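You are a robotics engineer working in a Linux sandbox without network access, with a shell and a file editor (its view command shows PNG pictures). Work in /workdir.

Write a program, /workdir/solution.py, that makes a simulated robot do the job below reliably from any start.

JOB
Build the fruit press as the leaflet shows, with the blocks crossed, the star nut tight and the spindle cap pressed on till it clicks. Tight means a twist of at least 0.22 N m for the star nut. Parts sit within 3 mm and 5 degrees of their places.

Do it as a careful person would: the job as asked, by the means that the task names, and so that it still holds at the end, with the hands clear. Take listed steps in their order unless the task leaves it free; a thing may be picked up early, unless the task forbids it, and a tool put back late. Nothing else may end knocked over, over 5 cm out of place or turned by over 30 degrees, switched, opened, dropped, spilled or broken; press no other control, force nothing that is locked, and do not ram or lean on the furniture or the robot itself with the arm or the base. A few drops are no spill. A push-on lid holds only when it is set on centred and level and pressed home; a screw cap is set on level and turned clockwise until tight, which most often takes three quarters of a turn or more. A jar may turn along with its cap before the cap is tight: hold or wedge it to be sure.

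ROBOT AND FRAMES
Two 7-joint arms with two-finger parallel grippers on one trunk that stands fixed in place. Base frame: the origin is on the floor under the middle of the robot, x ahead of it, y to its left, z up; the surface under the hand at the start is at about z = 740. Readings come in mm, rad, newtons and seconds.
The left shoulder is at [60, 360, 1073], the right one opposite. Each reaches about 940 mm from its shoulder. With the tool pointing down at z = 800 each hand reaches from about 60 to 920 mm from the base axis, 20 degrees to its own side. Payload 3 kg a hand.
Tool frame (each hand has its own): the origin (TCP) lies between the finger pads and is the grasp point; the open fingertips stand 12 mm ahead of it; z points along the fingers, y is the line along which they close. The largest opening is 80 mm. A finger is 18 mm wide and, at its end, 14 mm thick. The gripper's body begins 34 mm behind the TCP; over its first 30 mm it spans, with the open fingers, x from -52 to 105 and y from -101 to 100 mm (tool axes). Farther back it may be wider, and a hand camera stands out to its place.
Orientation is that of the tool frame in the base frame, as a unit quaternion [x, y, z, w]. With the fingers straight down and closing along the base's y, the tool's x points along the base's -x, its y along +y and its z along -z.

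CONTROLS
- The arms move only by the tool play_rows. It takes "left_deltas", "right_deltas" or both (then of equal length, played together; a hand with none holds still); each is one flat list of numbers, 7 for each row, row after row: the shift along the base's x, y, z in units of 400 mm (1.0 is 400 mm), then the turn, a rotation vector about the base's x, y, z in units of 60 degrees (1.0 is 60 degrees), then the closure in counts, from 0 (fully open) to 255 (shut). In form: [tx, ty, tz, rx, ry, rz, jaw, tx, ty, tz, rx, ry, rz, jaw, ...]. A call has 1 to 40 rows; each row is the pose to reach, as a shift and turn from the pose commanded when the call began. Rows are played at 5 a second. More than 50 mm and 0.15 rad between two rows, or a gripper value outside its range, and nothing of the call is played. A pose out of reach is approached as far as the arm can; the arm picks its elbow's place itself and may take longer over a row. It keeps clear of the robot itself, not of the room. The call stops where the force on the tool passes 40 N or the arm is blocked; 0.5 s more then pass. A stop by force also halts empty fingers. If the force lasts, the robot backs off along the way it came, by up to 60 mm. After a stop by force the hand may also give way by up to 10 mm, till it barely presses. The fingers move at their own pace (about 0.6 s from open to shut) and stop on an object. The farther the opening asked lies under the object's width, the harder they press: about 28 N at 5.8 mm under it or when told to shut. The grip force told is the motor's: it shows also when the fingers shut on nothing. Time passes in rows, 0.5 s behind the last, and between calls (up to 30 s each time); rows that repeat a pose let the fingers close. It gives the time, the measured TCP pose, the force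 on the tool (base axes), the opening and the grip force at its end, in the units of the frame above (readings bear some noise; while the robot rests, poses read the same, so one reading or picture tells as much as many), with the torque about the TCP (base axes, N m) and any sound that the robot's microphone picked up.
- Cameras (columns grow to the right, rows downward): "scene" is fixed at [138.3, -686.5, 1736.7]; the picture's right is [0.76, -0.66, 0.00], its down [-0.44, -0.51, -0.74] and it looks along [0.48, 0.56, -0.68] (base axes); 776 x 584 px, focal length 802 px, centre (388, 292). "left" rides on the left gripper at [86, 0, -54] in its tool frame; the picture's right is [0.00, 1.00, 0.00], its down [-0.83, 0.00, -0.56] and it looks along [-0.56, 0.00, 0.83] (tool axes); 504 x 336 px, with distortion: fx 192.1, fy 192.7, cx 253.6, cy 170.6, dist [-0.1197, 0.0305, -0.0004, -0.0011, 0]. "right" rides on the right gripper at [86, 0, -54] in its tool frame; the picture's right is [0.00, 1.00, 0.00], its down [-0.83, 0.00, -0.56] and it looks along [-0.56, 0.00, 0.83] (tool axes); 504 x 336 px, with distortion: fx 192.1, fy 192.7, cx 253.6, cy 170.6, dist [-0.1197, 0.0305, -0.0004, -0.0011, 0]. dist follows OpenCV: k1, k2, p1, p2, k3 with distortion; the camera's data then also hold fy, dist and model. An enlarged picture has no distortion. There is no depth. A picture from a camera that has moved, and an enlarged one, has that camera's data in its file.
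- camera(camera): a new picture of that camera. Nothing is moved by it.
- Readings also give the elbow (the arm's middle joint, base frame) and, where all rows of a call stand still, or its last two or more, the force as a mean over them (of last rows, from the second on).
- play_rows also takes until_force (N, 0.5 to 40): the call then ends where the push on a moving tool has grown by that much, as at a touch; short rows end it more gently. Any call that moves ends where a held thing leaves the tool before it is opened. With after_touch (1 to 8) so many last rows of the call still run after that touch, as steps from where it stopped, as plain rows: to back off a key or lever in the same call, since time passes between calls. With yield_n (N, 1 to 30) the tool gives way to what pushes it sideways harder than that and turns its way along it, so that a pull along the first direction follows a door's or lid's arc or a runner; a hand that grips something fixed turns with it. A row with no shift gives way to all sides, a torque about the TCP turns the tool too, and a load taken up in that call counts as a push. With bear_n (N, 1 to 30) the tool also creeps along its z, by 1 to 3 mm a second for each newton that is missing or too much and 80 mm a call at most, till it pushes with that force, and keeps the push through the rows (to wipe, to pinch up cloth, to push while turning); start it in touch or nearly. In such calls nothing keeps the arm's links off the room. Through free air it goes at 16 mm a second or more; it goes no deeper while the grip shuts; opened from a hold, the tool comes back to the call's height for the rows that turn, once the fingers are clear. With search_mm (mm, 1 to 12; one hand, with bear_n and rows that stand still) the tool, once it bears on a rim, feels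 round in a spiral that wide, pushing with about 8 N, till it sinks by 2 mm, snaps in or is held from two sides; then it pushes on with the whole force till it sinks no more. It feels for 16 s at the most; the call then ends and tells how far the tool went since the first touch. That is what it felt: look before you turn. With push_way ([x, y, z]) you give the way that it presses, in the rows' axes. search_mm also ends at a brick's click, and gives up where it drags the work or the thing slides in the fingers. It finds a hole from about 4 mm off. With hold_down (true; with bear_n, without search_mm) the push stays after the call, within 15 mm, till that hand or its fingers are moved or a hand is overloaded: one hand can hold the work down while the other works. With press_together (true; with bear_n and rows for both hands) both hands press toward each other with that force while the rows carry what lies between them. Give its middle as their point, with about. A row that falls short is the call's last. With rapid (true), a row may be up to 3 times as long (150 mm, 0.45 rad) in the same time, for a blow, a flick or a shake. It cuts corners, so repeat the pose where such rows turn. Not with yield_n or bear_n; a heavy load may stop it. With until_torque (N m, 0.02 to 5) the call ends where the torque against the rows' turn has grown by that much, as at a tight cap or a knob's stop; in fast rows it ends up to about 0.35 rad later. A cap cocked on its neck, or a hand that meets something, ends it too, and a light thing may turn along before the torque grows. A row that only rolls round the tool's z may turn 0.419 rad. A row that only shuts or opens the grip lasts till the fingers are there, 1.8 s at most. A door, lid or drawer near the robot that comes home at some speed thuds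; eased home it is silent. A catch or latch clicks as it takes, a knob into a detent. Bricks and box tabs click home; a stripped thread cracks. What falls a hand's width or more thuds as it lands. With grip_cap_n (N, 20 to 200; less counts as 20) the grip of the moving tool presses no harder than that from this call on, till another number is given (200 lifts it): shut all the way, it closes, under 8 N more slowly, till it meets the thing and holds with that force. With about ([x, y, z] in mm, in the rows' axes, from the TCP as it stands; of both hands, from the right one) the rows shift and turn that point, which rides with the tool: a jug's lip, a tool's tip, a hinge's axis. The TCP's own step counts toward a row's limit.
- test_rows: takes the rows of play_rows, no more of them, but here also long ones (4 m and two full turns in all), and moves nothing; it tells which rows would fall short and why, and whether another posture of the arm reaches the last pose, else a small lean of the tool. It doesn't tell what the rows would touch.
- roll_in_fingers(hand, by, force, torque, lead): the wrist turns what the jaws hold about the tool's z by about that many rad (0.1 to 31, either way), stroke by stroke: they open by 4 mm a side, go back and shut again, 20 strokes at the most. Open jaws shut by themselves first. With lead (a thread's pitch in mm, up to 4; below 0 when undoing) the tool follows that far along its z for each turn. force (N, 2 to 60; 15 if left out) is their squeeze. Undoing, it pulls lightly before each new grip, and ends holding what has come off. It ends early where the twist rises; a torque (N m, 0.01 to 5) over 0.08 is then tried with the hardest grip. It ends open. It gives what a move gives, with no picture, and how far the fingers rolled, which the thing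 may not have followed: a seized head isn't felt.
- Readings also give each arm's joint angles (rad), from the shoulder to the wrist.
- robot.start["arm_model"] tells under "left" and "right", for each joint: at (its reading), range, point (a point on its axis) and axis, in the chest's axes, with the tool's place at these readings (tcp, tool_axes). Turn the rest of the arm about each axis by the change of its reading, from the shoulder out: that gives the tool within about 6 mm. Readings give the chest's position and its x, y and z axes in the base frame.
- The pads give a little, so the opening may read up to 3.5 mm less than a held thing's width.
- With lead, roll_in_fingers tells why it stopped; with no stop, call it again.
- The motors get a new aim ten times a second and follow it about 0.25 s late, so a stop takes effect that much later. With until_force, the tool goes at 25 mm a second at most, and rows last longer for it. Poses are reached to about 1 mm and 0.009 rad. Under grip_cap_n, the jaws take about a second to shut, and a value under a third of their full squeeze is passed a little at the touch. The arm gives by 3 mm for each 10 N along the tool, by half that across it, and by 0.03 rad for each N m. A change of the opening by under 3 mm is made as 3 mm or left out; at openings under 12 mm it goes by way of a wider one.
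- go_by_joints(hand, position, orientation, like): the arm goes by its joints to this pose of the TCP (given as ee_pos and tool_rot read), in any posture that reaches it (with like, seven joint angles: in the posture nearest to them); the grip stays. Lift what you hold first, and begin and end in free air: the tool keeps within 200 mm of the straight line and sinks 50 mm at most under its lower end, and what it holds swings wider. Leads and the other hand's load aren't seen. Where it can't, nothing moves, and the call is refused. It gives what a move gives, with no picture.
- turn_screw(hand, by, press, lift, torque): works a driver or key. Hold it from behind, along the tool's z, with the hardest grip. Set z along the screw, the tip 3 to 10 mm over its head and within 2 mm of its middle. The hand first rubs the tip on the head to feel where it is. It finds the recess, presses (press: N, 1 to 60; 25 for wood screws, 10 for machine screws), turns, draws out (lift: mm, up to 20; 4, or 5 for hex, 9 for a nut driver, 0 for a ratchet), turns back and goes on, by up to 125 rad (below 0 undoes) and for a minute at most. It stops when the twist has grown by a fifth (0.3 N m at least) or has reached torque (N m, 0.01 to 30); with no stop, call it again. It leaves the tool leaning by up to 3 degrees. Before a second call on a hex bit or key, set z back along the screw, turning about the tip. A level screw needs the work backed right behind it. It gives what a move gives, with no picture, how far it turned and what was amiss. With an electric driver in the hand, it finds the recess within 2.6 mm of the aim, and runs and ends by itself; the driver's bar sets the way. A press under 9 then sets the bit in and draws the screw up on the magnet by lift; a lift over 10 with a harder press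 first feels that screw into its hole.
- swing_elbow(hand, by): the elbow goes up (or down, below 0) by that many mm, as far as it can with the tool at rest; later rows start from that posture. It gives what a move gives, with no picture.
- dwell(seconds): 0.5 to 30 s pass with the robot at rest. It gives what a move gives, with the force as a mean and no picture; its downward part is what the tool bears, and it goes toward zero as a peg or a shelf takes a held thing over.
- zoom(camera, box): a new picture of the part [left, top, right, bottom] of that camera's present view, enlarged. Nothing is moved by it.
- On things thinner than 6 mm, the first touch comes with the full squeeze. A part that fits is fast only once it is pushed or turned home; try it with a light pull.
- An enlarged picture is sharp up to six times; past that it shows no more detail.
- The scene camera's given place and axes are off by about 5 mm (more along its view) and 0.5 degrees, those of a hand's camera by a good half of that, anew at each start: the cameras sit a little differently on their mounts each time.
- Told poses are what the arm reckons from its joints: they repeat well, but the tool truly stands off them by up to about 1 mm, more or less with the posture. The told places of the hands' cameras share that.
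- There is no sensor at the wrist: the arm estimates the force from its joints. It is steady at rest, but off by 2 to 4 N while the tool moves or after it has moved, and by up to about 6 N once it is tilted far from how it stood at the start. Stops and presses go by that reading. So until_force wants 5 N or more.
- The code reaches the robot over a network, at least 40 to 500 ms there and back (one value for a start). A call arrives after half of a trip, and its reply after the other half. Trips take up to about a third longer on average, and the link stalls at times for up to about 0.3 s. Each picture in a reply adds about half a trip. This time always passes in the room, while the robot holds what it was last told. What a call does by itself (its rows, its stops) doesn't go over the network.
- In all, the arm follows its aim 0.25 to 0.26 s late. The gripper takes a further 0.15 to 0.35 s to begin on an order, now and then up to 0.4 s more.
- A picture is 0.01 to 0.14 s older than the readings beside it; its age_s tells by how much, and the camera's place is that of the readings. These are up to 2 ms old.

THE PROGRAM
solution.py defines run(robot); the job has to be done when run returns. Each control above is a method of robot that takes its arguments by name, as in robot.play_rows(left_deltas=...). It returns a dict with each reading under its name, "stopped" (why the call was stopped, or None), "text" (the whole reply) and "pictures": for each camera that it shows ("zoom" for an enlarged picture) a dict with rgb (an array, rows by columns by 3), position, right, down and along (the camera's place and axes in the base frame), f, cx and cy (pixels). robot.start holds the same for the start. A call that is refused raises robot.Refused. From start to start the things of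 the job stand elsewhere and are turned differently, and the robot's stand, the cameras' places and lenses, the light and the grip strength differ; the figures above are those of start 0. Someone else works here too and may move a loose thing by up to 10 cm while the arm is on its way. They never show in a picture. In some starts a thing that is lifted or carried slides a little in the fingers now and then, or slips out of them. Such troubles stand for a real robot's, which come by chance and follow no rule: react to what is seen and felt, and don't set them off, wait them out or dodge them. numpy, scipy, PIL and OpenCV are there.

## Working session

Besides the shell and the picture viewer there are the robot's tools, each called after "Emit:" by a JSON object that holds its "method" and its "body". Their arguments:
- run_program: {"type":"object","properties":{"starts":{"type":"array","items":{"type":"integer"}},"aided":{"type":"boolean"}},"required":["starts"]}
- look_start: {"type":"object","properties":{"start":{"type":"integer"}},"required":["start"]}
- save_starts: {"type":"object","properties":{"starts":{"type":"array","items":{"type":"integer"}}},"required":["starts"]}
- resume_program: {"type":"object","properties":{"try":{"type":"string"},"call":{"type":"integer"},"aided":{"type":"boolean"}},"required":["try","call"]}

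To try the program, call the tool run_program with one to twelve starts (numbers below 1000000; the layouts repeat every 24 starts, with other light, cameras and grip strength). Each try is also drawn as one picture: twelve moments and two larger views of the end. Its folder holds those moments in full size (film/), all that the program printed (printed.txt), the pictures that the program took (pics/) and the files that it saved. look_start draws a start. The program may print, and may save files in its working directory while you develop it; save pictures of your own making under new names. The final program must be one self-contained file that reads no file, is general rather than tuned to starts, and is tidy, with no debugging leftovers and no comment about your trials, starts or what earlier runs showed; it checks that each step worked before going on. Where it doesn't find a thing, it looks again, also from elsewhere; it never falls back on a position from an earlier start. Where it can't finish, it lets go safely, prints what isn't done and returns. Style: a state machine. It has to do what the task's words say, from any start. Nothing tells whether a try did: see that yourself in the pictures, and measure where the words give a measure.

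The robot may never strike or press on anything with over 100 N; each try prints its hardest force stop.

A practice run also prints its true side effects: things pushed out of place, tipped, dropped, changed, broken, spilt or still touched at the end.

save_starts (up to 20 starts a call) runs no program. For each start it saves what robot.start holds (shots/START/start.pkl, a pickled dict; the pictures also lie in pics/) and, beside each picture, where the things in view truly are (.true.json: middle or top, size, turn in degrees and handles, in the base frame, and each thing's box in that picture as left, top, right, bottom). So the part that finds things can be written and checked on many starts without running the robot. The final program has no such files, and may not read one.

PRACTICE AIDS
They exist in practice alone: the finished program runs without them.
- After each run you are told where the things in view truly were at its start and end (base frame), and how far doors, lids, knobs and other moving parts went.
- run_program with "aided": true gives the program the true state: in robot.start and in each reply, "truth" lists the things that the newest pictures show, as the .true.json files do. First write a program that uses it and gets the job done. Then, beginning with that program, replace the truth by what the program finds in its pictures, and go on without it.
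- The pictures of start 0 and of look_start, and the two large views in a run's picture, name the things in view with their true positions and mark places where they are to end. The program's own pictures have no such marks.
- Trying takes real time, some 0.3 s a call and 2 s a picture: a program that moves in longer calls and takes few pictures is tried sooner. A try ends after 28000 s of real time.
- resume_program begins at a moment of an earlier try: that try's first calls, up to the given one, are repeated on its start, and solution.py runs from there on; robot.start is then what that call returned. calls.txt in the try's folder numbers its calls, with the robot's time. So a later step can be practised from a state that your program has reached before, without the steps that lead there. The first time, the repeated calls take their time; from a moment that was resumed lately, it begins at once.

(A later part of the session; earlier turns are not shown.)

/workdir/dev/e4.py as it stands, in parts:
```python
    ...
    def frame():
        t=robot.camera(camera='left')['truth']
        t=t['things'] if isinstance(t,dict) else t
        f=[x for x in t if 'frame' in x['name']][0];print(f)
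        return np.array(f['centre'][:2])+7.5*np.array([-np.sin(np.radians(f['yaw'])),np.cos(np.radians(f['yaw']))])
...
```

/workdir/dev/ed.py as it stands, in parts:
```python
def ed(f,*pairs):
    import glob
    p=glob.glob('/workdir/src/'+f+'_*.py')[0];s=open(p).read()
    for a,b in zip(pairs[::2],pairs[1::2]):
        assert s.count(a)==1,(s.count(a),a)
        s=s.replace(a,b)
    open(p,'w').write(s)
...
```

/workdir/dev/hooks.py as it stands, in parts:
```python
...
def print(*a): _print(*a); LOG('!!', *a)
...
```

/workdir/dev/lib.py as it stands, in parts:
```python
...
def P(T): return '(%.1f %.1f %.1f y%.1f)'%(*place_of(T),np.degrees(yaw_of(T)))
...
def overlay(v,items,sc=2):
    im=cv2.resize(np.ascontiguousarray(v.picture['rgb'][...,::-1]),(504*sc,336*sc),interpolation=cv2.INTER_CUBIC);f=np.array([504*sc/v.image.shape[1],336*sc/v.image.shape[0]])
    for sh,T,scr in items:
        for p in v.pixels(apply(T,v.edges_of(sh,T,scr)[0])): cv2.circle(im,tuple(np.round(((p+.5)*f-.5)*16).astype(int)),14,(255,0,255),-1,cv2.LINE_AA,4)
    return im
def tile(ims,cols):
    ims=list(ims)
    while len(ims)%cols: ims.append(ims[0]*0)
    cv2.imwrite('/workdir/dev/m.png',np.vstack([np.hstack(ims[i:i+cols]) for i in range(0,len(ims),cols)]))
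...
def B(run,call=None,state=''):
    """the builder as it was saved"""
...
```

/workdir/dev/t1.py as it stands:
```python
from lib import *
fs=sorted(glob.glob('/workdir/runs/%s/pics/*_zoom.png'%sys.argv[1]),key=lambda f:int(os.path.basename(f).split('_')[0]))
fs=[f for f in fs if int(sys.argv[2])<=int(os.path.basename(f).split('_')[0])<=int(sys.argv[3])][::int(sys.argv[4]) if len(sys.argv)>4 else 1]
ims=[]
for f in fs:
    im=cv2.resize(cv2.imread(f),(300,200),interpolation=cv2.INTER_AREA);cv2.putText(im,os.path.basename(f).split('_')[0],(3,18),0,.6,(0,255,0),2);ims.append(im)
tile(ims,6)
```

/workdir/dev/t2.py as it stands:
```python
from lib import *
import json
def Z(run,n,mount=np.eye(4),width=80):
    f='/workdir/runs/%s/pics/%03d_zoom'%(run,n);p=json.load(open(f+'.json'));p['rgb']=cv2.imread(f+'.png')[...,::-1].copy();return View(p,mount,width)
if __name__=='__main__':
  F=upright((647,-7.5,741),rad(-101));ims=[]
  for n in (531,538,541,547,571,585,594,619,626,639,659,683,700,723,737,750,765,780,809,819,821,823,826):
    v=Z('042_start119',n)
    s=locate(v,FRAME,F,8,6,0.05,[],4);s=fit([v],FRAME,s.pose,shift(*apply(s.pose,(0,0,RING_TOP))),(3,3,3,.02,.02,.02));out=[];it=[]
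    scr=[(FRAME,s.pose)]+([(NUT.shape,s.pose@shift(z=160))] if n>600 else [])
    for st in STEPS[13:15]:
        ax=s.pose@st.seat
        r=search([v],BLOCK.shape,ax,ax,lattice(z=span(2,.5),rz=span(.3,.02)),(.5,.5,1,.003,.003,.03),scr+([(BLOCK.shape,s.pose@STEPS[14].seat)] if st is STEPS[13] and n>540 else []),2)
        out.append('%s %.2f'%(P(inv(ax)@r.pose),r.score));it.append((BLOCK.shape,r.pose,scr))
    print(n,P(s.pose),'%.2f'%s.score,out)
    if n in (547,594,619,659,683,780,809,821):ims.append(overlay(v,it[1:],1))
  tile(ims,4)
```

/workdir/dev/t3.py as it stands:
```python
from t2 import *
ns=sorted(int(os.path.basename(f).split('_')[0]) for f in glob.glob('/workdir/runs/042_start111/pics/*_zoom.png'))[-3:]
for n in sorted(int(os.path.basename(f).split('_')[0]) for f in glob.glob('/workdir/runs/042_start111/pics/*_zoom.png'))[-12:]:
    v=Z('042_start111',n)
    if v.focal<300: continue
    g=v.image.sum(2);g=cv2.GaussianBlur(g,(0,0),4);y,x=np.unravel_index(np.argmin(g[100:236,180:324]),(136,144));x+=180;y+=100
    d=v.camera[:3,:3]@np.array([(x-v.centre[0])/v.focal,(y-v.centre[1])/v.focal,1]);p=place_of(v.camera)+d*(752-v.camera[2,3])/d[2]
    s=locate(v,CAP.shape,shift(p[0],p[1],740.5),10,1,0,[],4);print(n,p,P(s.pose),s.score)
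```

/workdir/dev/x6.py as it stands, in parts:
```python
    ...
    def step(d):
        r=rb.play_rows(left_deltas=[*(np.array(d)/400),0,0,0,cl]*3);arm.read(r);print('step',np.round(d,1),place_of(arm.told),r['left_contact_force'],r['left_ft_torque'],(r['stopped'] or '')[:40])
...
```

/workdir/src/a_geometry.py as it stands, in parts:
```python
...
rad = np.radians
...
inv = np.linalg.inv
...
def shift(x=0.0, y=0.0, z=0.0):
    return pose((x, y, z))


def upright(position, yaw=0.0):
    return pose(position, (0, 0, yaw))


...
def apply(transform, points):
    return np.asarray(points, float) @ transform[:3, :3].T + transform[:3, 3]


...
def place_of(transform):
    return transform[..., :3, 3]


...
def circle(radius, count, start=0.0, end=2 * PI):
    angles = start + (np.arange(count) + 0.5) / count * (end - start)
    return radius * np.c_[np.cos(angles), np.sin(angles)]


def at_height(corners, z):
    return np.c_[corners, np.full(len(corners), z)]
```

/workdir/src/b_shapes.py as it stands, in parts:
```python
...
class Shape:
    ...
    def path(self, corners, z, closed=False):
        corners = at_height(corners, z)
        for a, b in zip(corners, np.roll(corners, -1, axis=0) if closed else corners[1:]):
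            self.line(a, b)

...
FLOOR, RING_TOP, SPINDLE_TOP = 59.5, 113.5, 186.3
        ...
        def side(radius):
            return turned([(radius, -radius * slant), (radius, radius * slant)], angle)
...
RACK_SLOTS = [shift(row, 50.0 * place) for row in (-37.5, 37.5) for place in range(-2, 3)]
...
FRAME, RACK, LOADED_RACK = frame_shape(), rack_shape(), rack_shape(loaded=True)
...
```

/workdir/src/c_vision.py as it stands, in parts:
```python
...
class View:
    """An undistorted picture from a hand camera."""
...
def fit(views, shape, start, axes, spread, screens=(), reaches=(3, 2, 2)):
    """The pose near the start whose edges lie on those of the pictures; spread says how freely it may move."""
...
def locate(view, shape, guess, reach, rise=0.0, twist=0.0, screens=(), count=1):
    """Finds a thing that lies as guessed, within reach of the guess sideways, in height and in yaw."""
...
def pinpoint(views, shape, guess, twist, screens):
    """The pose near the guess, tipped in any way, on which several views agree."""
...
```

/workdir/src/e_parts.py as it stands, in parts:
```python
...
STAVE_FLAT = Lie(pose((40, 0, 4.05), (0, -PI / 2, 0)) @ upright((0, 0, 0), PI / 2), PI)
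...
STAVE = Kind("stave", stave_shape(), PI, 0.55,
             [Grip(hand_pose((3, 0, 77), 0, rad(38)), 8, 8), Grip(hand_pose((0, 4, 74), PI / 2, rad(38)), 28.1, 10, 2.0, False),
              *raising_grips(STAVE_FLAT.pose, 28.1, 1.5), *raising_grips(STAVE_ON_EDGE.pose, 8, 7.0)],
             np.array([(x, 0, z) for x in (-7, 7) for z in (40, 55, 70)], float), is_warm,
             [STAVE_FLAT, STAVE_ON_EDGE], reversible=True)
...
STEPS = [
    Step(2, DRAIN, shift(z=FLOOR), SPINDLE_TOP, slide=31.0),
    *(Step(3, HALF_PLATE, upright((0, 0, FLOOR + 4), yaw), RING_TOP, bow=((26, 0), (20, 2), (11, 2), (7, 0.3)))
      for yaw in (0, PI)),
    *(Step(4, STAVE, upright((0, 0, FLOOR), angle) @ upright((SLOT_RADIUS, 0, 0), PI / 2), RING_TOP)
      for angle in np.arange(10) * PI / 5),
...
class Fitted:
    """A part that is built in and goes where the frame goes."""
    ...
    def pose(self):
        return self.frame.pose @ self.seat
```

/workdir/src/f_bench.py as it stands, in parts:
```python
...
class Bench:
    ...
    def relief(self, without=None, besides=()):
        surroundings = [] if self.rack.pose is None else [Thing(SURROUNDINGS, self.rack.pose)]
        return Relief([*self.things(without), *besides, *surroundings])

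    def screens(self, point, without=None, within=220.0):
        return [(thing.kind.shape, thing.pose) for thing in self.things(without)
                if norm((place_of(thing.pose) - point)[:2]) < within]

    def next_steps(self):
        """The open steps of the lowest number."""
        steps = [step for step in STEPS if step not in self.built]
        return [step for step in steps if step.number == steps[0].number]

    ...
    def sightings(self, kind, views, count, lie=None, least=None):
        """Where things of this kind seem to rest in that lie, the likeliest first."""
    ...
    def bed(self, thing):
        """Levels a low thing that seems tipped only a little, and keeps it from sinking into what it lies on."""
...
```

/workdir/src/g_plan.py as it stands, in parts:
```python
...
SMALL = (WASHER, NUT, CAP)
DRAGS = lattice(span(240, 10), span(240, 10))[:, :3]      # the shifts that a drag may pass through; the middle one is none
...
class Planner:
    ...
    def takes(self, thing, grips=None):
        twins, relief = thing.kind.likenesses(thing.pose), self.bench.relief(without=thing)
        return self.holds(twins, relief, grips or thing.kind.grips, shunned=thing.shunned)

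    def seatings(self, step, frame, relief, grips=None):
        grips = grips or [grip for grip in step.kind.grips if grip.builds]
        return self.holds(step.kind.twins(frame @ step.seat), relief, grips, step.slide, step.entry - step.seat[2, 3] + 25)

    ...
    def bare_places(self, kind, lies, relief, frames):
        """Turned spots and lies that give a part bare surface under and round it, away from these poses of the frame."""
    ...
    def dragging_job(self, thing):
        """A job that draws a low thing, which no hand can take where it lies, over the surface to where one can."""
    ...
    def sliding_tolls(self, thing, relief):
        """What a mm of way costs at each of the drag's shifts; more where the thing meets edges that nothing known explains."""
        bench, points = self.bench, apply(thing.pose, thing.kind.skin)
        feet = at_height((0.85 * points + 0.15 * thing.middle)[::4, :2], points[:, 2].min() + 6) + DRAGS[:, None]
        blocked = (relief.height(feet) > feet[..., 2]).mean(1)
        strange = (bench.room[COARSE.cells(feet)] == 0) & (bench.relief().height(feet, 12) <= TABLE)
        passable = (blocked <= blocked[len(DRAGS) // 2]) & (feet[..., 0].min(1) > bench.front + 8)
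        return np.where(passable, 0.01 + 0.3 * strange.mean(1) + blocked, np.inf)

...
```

```bash
cd /workdir/dev; export OMP_NUM_THREADS=1 OPENBLAS_NUM_THREADS=1; cat ed.py; sed -i 's/\[-12:\]:/[-40:]:/; s/if v.focal<300: continue/if v.focal<700: continue/' t3.py; python t3.py; python - <<'E'
from ed import *
ed('g','''        passable = (blocked <= blocked[len(DRAGS) // 2]) & (feet[..., 0].min(1) > bench.front + 8)
''','''        overhang = np.maximum(0, bench.front + 8 - feet[..., 0].min(1))
        passable = (blocked <= blocked[len(DRAGS) // 2]) & (overhang <= overhang[len(DRAGS) // 2])
''')
E
python t4.py; python t1.py 042_start112 380 760 3
```

```text
def ed(f,*pairs):
    import glob
    p=glob.glob('/workdir/src/'+f+'_*.py')[0];s=open(p).read()
    for a,b in zip(pairs[::2],pairs[1::2]):
        assert s.count(a)==1,(s.count(a),a)
        s=s.replace(a,b)
    open(p,'w').write(s)
def method(f,name,text):
    """replace a def (any indent) by text"""
    import glob,re
    p=glob.glob('/workdir/src/'+f+'_*.py')[0];L=open(p).read().split('\n')
    i=[k for k,l in enumerate(L) if re.match(r'\s*def '+name+r'\(',l)];assert len(i)==1,(name,i);i=i[0]
    ind=len(L[i])-len(L[i].lstrip());j=i+1
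    while j<len(L) and (not L[j].strip() or len(L[j])-len(L[j].lstrip())>ind): j+=1
    while not L[j-1].strip(): j-=1
    L[i:j]=text.strip('\n').split('\n') if text.strip() else []
    open(p,'w').write('\n'.join(L))
931 [948.39 531.73 752.  ] (941.5 526.8 738.9 y0.0) 0.9836065573770492
934 [951.34 530.08 752.  ] (945.9 524.3 738.0 y-0.0) 0.8804347826086957
937 [932.32 527.04 752.  ] (947.6 529.4 738.7 y0.0) 0.9560439560439561
956 [948.29 531.63 752.  ] (941.4 526.7 738.8 y0.0) 1.0
959 [950.79 530.74 752.  ] (945.4 524.6 738.7 y0.0) 0.9021739130434783
962 [931.73 527.92 752.  ] (947.1 529.4 738.7 y0.0) 0.9560439560439561
987 [948.95 530.79 752.  ] (941.6 526.8 738.9 y0.0) 1.0
990 [951.17 530.28 752.  ] (945.6 524.3 738.2 y0.0) 0.9021739130434783
993 [931.87 527.92 752.  ] (947.2 529.4 738.7 y-0.0) 0.9340659340659341
1018 [948.52 531.52 752.  ] (941.5 526.9 738.8 y0.0) 1.0
1021 [951.32 530.34 752.  ] (946.0 524.1 738.2 y0.0) 0.9021739130434783
1024 [932.23 528.32 752.  ] (947.3 529.6 738.8 y0.0) 0.967032967032967
(615.0 24.4 739.8 y-96.3) (754.8 341.7 750.0 y2.0) 536.3880439463271
(754.0 343.5 750.0 y2.0) 535.5571699020727
(595.4 196.8 754.5 y9.8) [-0.99 -0.17  0.  ] 0.6758620689655173
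seatings [('r', 0, 0.9), ('l', 0, 1.1)]
takes []
spots 926
next None 0.2s
drag ('left', 'drag', '(715.4 166.8 754.5 y9.8)', None, 2.4, '(556.0 190.0 786.6 y-90.0)') 10.6s
```

View /workdir/dev/m.png

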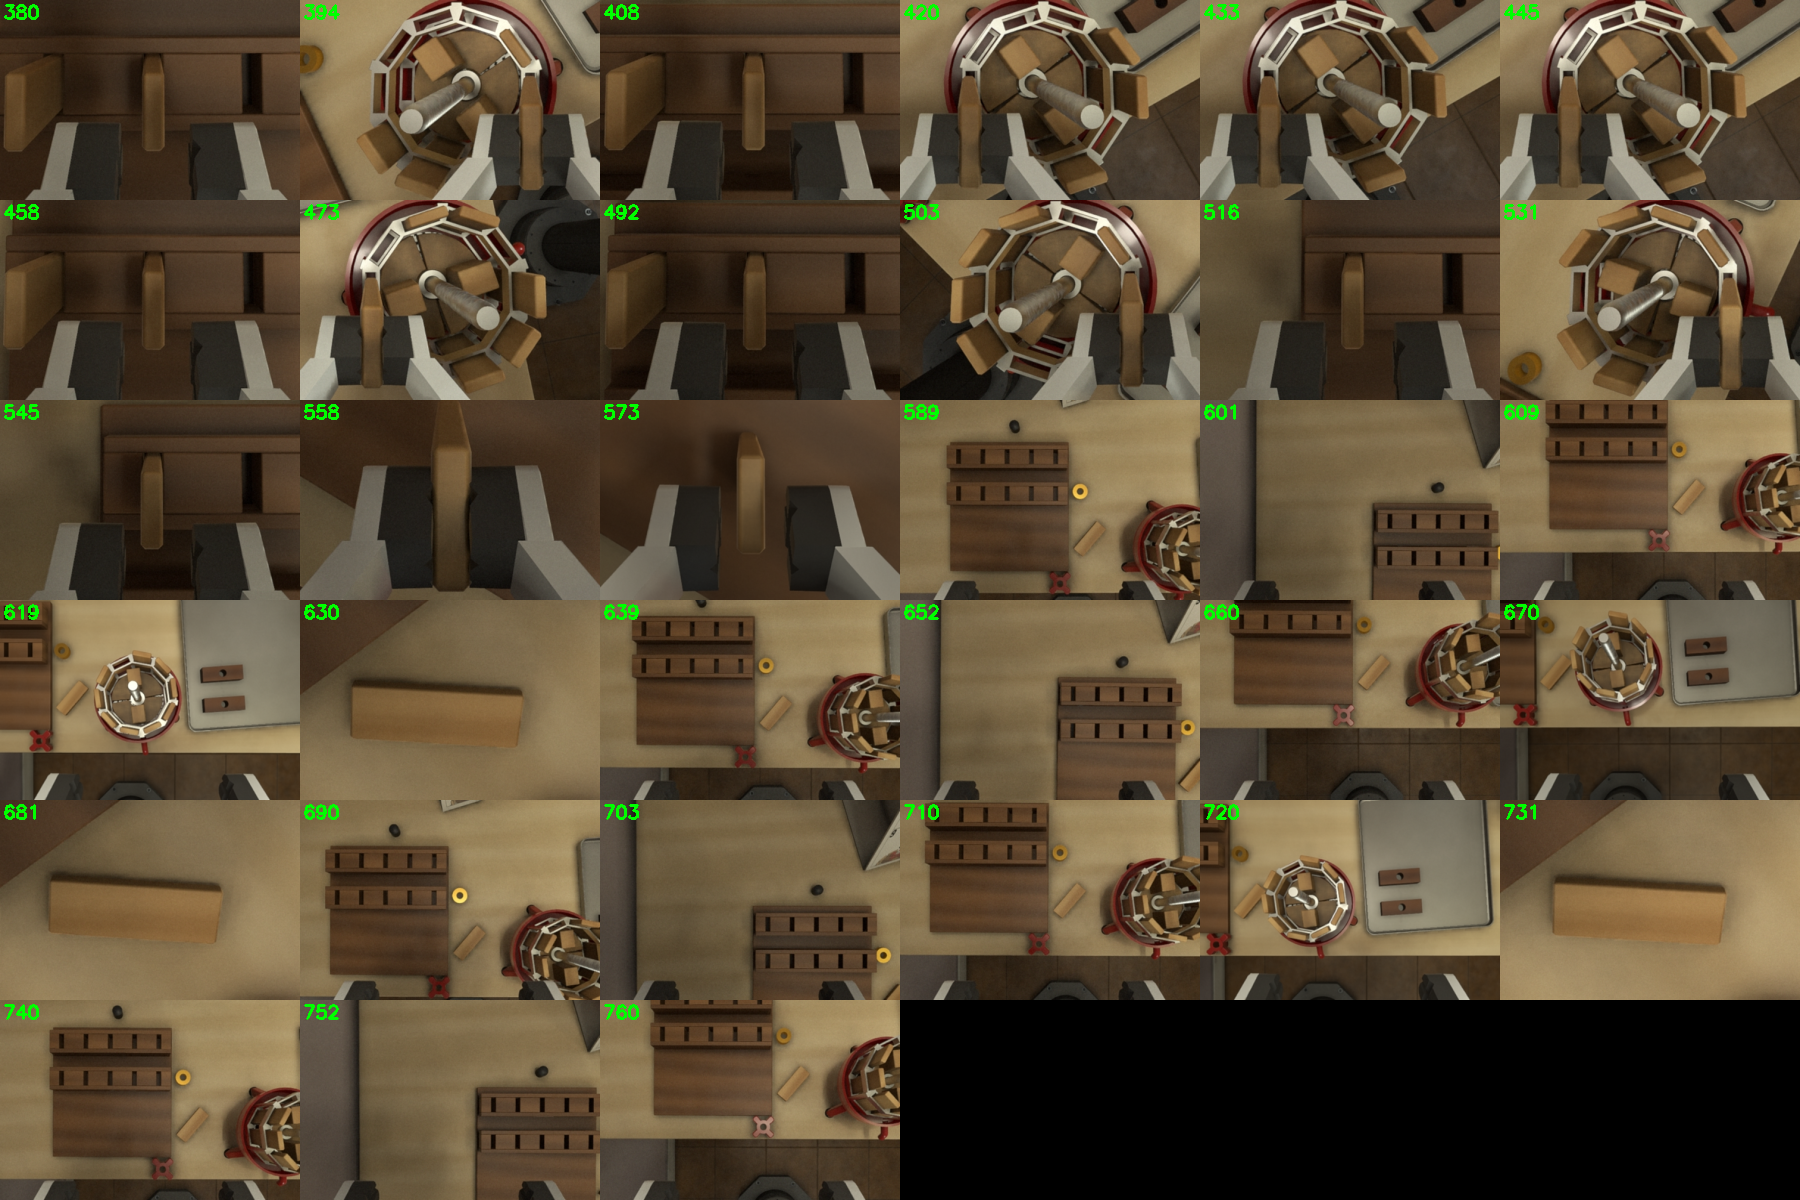

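```bash
cd /workdir/dev; export OMP_NUM_THREADS=1 OPENBLAS_NUM_THREADS=1; cat > t5.py <<'E'
from t2 import *
def scene():
    fs=sorted(glob.glob('/workdir/runs/040_start88/st/*_choose.pkl'))
    for f in fs[::-1]:
        b=B('040_start88/',int(os.path.basename(f)[:4]),'choose')
        if len(b.bench.built)==12:break
    bench=b.bench;print(P(bench.frame.pose),P(bench.rack.pose),bench.front)
    bench.frame.pose=upright((635,-85,741),rad(-83))
    bench.rack.pose=shift(*(np.array([779,241,750])-apply(bench.rack.pose,np.mean([place_of(s) for s in RACK_SLOTS],0)))*(1,1,0))@bench.rack.pose
    vs=[Z('042_start112',n) for n in (589,609,639,660)]
    for t in bench.loose:
        if t.kind in SMALL:
            p=t.pose;t.pose=None;t.pose=bench.sightings(t.kind,vs,6)[0].pose;print(t.kind.name,P(t.pose))
    th=[t for t in bench.loose if t.kind is STAVE][0];th.pose=None
    s=bench.sightings(STAVE,vs,10,STAVE_FLAT,0.4);s=[x for x in s if x.pose[1,3]<120 and x.pose[0,3]<720];th.pose=s[0].pose;th.examined=True;print(P(th.pose),th.middle,th.pose[:3,2],s[0].score)
    return b,th
if __name__=='__main__':
    b,th=scene();bench=b.bench;pl=b.planner;kind=STAVE
    for s in STEPS:
        if s.kind is STAVE: bench.built[s]=Fitted(STAVE,bench.frame,s.seat)
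    gi=lambda g:(kind.grips+kind.shifting_grips).index(g)
    rel=bench.relief()
    miss=max((s for s in STEPS if s.kind is STAVE),key=lambda s:place_of(bench.frame.pose@s.seat)[:2]@(.4,-1));del bench.built[miss]
    steps=bench.next_steps();rel=bench.relief()
    print('seatings',[(h.arm.side[0],gi(h.grip),round(float(h.cost),1)) for s in steps for h in pl.seatings(s,bench.frame.pose,rel)])
    print('spots',len(list(pl.bare_places(kind,kind.lies[:1],bench.relief(without=th),[bench.frame.pose]))))
    p0=th.pose
    for dx in ((0,0,0),(2,0,0),(-2,0,0),(0,2,0),(0,-2,0),(0,0,-2)):
      th.pose=shift(*dx)@p0
      print(dx,'takes',[(h.arm.side[0],gi(h.grip),round(float(h.cost),1)) for h in pl.takes(th,kind.grips+kind.shifting_grips)])
      for nm,f in (('next',pl.next_job),('drag',lambda:pl.dragging_job(th))):
        t=time.time();j=f();print(nm,j and (j.arm.side,gi(j.grip) if j.path is None else 'drag',P(j.target),j.step and j.step.number,round(float(j.cost),1),P(j.start@j.grip.tool)),'%.1fs'%(time.time()-t))
        if j:break
E
timeout 300 python t5.py; python t1.py 042_start112 760 1060 3
```

```text
(634.0 -83.3 740.8 y-81.9) (780.2 240.0 750.0 y-0.1) 565.9127404985163
star nut (548.7 129.3 742.0 y43.5)
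washer (747.0 83.7 742.0 y-0.0)
spindle cap (889.2 227.8 742.0 y0.0)
(615.4 88.3 746.0 y-112.3) [645.94  62.37 746.05] [ 0.76 -0.65  0.  ] 0.9166666666666666
seatings [('l', 0, 0.8), ('r', 0, 0.8)]
spots 1104
(0, 0, 0) takes [('r', 9, 0.3), ('r', 7, 0.3), ('l', 7, 0.4), ('l', 9, 0.4), ('r', 13, 4.0), ('l', 13, 4.2)]
next ('left', 7, '(640.0 160.0 754.1 y135.0)', None, 3.8, '(645.9 62.4 758.2 y139.7)') 5.0s
(2, 0, 0) takes [('r', 9, 0.3), ('r', 7, 0.3), ('l', 9, 0.4), ('l', 7, 0.4), ('r', 13, 4.0), ('l', 13, 4.2)]
next ('left', 9, '(640.0 240.0 754.1 y135.0)', None, 3.8, '(647.9 62.4 758.2 y139.7)') 5.0s
(-2, 0, 0) takes [('r', 9, 0.3), ('r', 7, 0.3), ('l', 9, 0.4), ('l', 7, 0.4), ('r', 13, 4.0), ('l', 13, 4.2)]
next ('left', 9, '(640.0 240.0 754.1 y135.0)', None, 3.8, '(643.9 62.4 758.2 y139.7)') 5.2s
(0, 2, 0) takes [('r', 9, 0.3), ('r', 7, 0.3), ('l', 9, 0.4), ('l', 7, 0.4)]
next ('left', 9, '(640.0 240.0 754.1 y135.0)', None, 3.8, '(645.9 64.4 758.2 y139.7)') 5.3s
(0, -2, 0) takes [('r', 9, 0.3), ('r', 7, 0.3), ('l', 7, 0.4), ('l', 9, 0.4), ('r', 13, 2.0), ('r', 12, 2.0), ('l', 10, 2.0), ('l', 12, 2.0), ('r', 10, 2.1), ('l', 13, 2.1)]
next ('left', 7, '(640.0 160.0 754.1 y135.0)', None, 3.8, '(645.9 60.4 758.2 y139.7)') 5.2s
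(0, 0, -2) takes [('r', 9, 0.3), ('r', 7, 0.3), ('l', 7, 0.4), ('l', 9, 0.4), ('r', 13, 4.0), ('l', 13, 4.2)]
next ('left', 7, '(640.0 160.0 754.1 y135.0)', None, 3.8, '(645.9 62.4 756.2 y139.7)') 5.1s
```

View /workdir/dev/m.png

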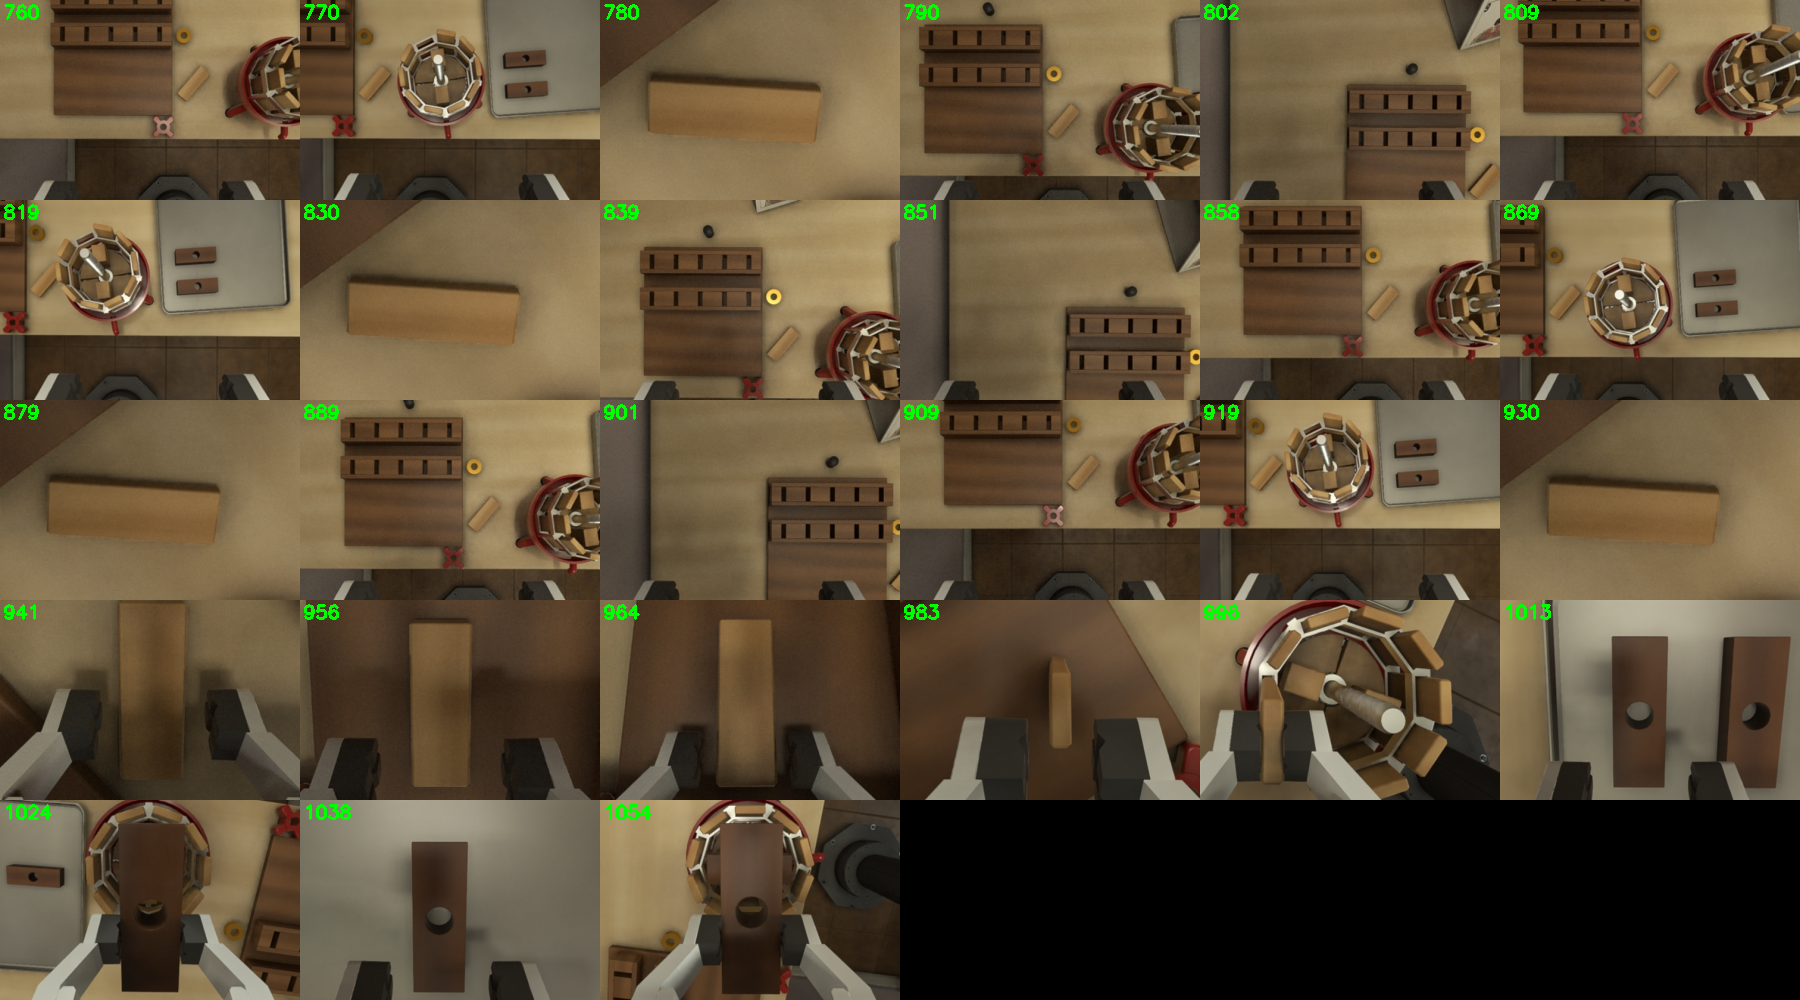

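```bash
cd /workdir/dev; export OMP_NUM_THREADS=1 OPENBLAS_NUM_THREADS=1; sed -n '/^def pinpoint/,/^$/p' ../src/c_vision.py; cat > t6.py <<'E'
from t5 import *
run='042_start112'
ns=sorted(int(os.path.basename(f).split('_')[0]) for f in glob.glob('/workdir/runs/%s/pics/*_zoom.png'%run))
def mount_of(ns,F):
    views=[]
    for n in ns:
        v=Z(run,n);views.append((v,locate(v,FRAME,F,18,10,.2,[],4).pose))
    marks=np.vstack([at_height(circle(60,4),RING_TOP),(0,0,SPINDLE_TOP)])
    for _ in range(2):
        fits=[fit([v],FRAME,w,shift(*apply(w,(0,0,RING_TOP))),(5,5,5,.03,.03,.03)).pose for v,w in views]
        seen=[apply(inv(v.camera)@w,marks) for (v,_),w in zip(views,fits)]
        def misses(a):
            m,w=pose(a[:3],a[3:6]),F@upright(a[6:9],a[9])
            return np.ravel([apply(v.told@m,p)-apply(w,marks) for (v,_),p in zip(views,seen)])
        a=least_squares(misses,np.zeros(10),loss='soft_l1',x_scale=[1,1,1,.01,.01,.01,1,1,1,.01]).x
        err=np.sqrt(np.mean(misses(a)**2));m,F=pose(a[:3],a[3:6]),F@upright(a[6:9],a[9]);views=[(View(v.picture,m,v.width),F) for v,_ in views]
    print('err',err,P(F));return m
if __name__=='__main__':
  print([(n,round(Z(run,n).focal)) for n in ns[:18]])
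  big=[n for n in ns[:18] if Z(run,n).focal>400][:12]
  m=mount_of(big[6:12],upright((734,-48,741),rad(-83)))
  b,th=scene();bench=b.bench;p0=th.pose
  ex=[n for n in ns if 620<n<936 and Z(run,n).focal>600];print(ex);ims=[]
  for i in range(0,len(ex)-2,3):
    vs=[Z(run,n,m) for n in ex[i:i+3]]
    s=pinpoint(vs,STAVE.shape,shift(z=-2)@p0,0.2,bench.screens(th.middle,without=th));th.pose=s.pose
    o=(th.middle,th.pose[2,:3].copy(),round(s.score,2));bench.bed(th);print(ex[i],*o,'->',th.middle,th.pose[2,:3],len(b.planner.takes(th,STAVE.shifting_grips)))
    if i in(0,18): ims+=[overlay(v,[(STAVE.shape,s.pose,[])],1) for v in vs]
  tile(ims,3)
E
timeout 300 python t6.py
```

```text
def pinpoint(views, shape, guess, twist, screens):
    """The pose near the guess, tipped in any way, on which several views agree."""
    steps = lattice(span(4, 2), span(4, 2), span(18, 3), span(0.45, 0.09), span(0.45, 0.09), span(twist / 2, 0.1))
    spread = (3, 3, 3, 0.1, 0.1, 0.1)
    starts = [locate(view, shape, guess, 15, 0, twist, screens, 3).pose for view in views]
    for _ in range(2):
        found = []
        for view, start in zip(views, starts):
            axes = pose(apply(start, shape.bounds.mean(0)), rotvec_of(view.camera))
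            found.append(fit(views, shape, search(views, shape, start, axes, steps, spread, screens).pose, axes, spread, screens))
        best = max(found, key=lambda sighting: sighting.evidence)
        starts = [best.pose] * len(views)
    return best

[(9, 299), (11, 299), (17, 299), (20, 299), (22, 349), (25, 363), (29, 453), (33, 340), (36, 302), (38, 431), (45, 422), (48, 466), (52, 347), (56, 446), (59, 376), (62, 324), (68, 296), (71, 296)]
err nan (734.0 -48.0 741.0 y-83.0)
(634.0 -83.3 740.8 y-81.9) (780.2 240.0 750.0 y-0.1) 565.9127404985163
star nut (548.7 129.3 742.0 y43.5)
washer (747.0 83.7 742.0 y-0.0)
spindle cap (889.2 227.8 742.0 y0.0)
(615.4 88.3 746.0 y-112.3) [645.94  62.37 746.05] [ 0.76 -0.65  0.  ] 0.9166666666666666
[627, 630, 633, 678, 681, 684, 728, 731, 734, 777, 780, 783, 827, 830, 833, 876, 879, 882, 926, 930, 933]
627 [645.99  62.86 748.26] [-0.27 -0.96  0.  ] 0.62 -> [645.99  62.86 748.26] [-0.27 -0.96  0.  ] 0
678 [645.63  61.36 744.88] [-0.27 -0.96 -0.01] 0.56 -> [645.63  61.36 744.88] [-0.27 -0.96 -0.01] 0
728 [647.29  63.75 746.99] [ 0.03 -1.   -0.06] 0.57 -> [647.29  63.75 746.99] [ 0.03 -1.   -0.06] 6
777 [646.32  61.93 746.8 ] [-0.27 -0.96 -0.06] 0.59 -> [646.32  61.93 746.8 ] [-0.27 -0.96 -0.06] 0
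827 [646.23  63.08 748.75] [-0.28 -0.96 -0.01] 0.64 -> [646.23  63.08 748.75] [-0.28 -0.96 -0.01] 0
876 [646.13  61.55 745.94] [-0.26 -0.97 -0.04] 0.55 -> [646.13  61.55 745.94] [-0.26 -0.97 -0.04] 0
926 [646.23  62.83 748.35] [-0.27 -0.96  0.  ] 0.64 -> [646.23  62.83 748.35] [-0.27 -0.96  0.  ] 0
numpy/_core/fromnumeric.py:3860: RuntimeWarning: Mean of empty slice.
  return _methods._mean(a, axis=axis, dtype=dtype,
numpy/_core/_methods.py:144: RuntimeWarning: invalid value encountered in scalar divide
  ret = ret.dtype.type(ret / rcount)
```

View /workdir/dev/m.png

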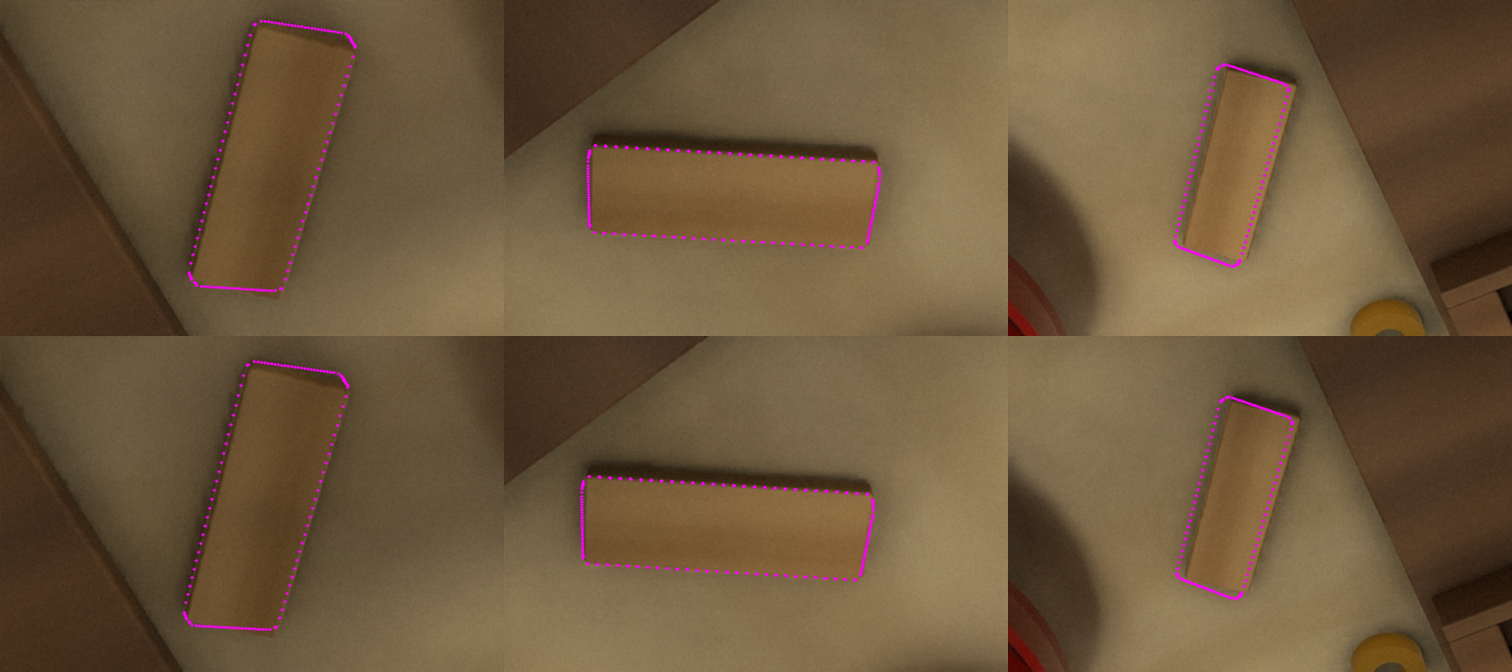

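```bash
cd /workdir/dev; export OMP_NUM_THREADS=1 OPENBLAS_NUM_THREADS=1; sed -i 's/mount_of(big\[6:12\]/mount_of([45,48,52,56,59,62]/' t6.py; timeout 300 python t6.py; sed -n '/^def stave_shape/,/^$/p' ../src/b_shapes.py
```

```text
[(9, 299), (11, 299), (17, 299), (20, 299), (22, 349), (25, 363), (29, 453), (33, 340), (36, 302), (38, 431), (45, 422), (48, 466), (52, 347), (56, 446), (59, 376), (62, 324), (68, 296), (71, 296)]
err 0.08763070087481048 (733.8 -48.0 740.5 y-82.7)
(634.0 -83.3 740.8 y-81.9) (780.2 240.0 750.0 y-0.1) 565.9127404985163
star nut (548.7 129.3 742.0 y43.5)
washer (747.0 83.7 742.0 y-0.0)
spindle cap (889.2 227.8 742.0 y0.0)
(615.4 88.3 746.0 y-112.3) [645.94  62.37 746.05] [ 0.76 -0.65  0.  ] 0.9166666666666666
[627, 630, 633, 678, 681, 684, 728, 731, 734, 777, 780, 783, 827, 830, 833, 876, 879, 882, 926, 930, 933]
627 [645.16  64.74 747.15] [-0.29 -0.96  0.02] 0.65 -> [645.16  64.74 747.15] [-0.29 -0.96  0.02] 0
678 [644.57  65.01 746.2 ] [-0.28 -0.96  0.04] 0.66 -> [644.57  65.01 746.2 ] [-0.28 -0.96  0.04] 0
728 [646.15  64.9  744.67] [-0.02 -1.   -0.  ] 0.8 -> [646.15  64.9  744.67] [-0. -1. -0.] 4
777 [646.46  64.71 743.86] [ 0.08 -1.   -0.02] 0.66 -> [646.46  64.71 744.55] [ 0. -1. -0.] 4
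827 [645.84  64.97 744.68] [-0.01 -1.    0.  ] 0.75 -> [645.84  64.97 744.68] [-0. -1.  0.] 4
876 [645.31  64.38 746.44] [-0.29 -0.96  0.03] 0.65 -> [645.31  64.38 746.44] [-0.29 -0.96  0.03] 0
926 [645.9   64.5  744.27] [-0.03 -1.   -0.  ] 0.71 -> [645.9   64.5  744.55] [-0. -1. -0.] 4
def stave_shape():
    shape = Shape(gap=1.0)
    shape.rounded_prism(octagon(14.05, 4.05, 1.5), 0, 80, 1.5)
    return shape
```

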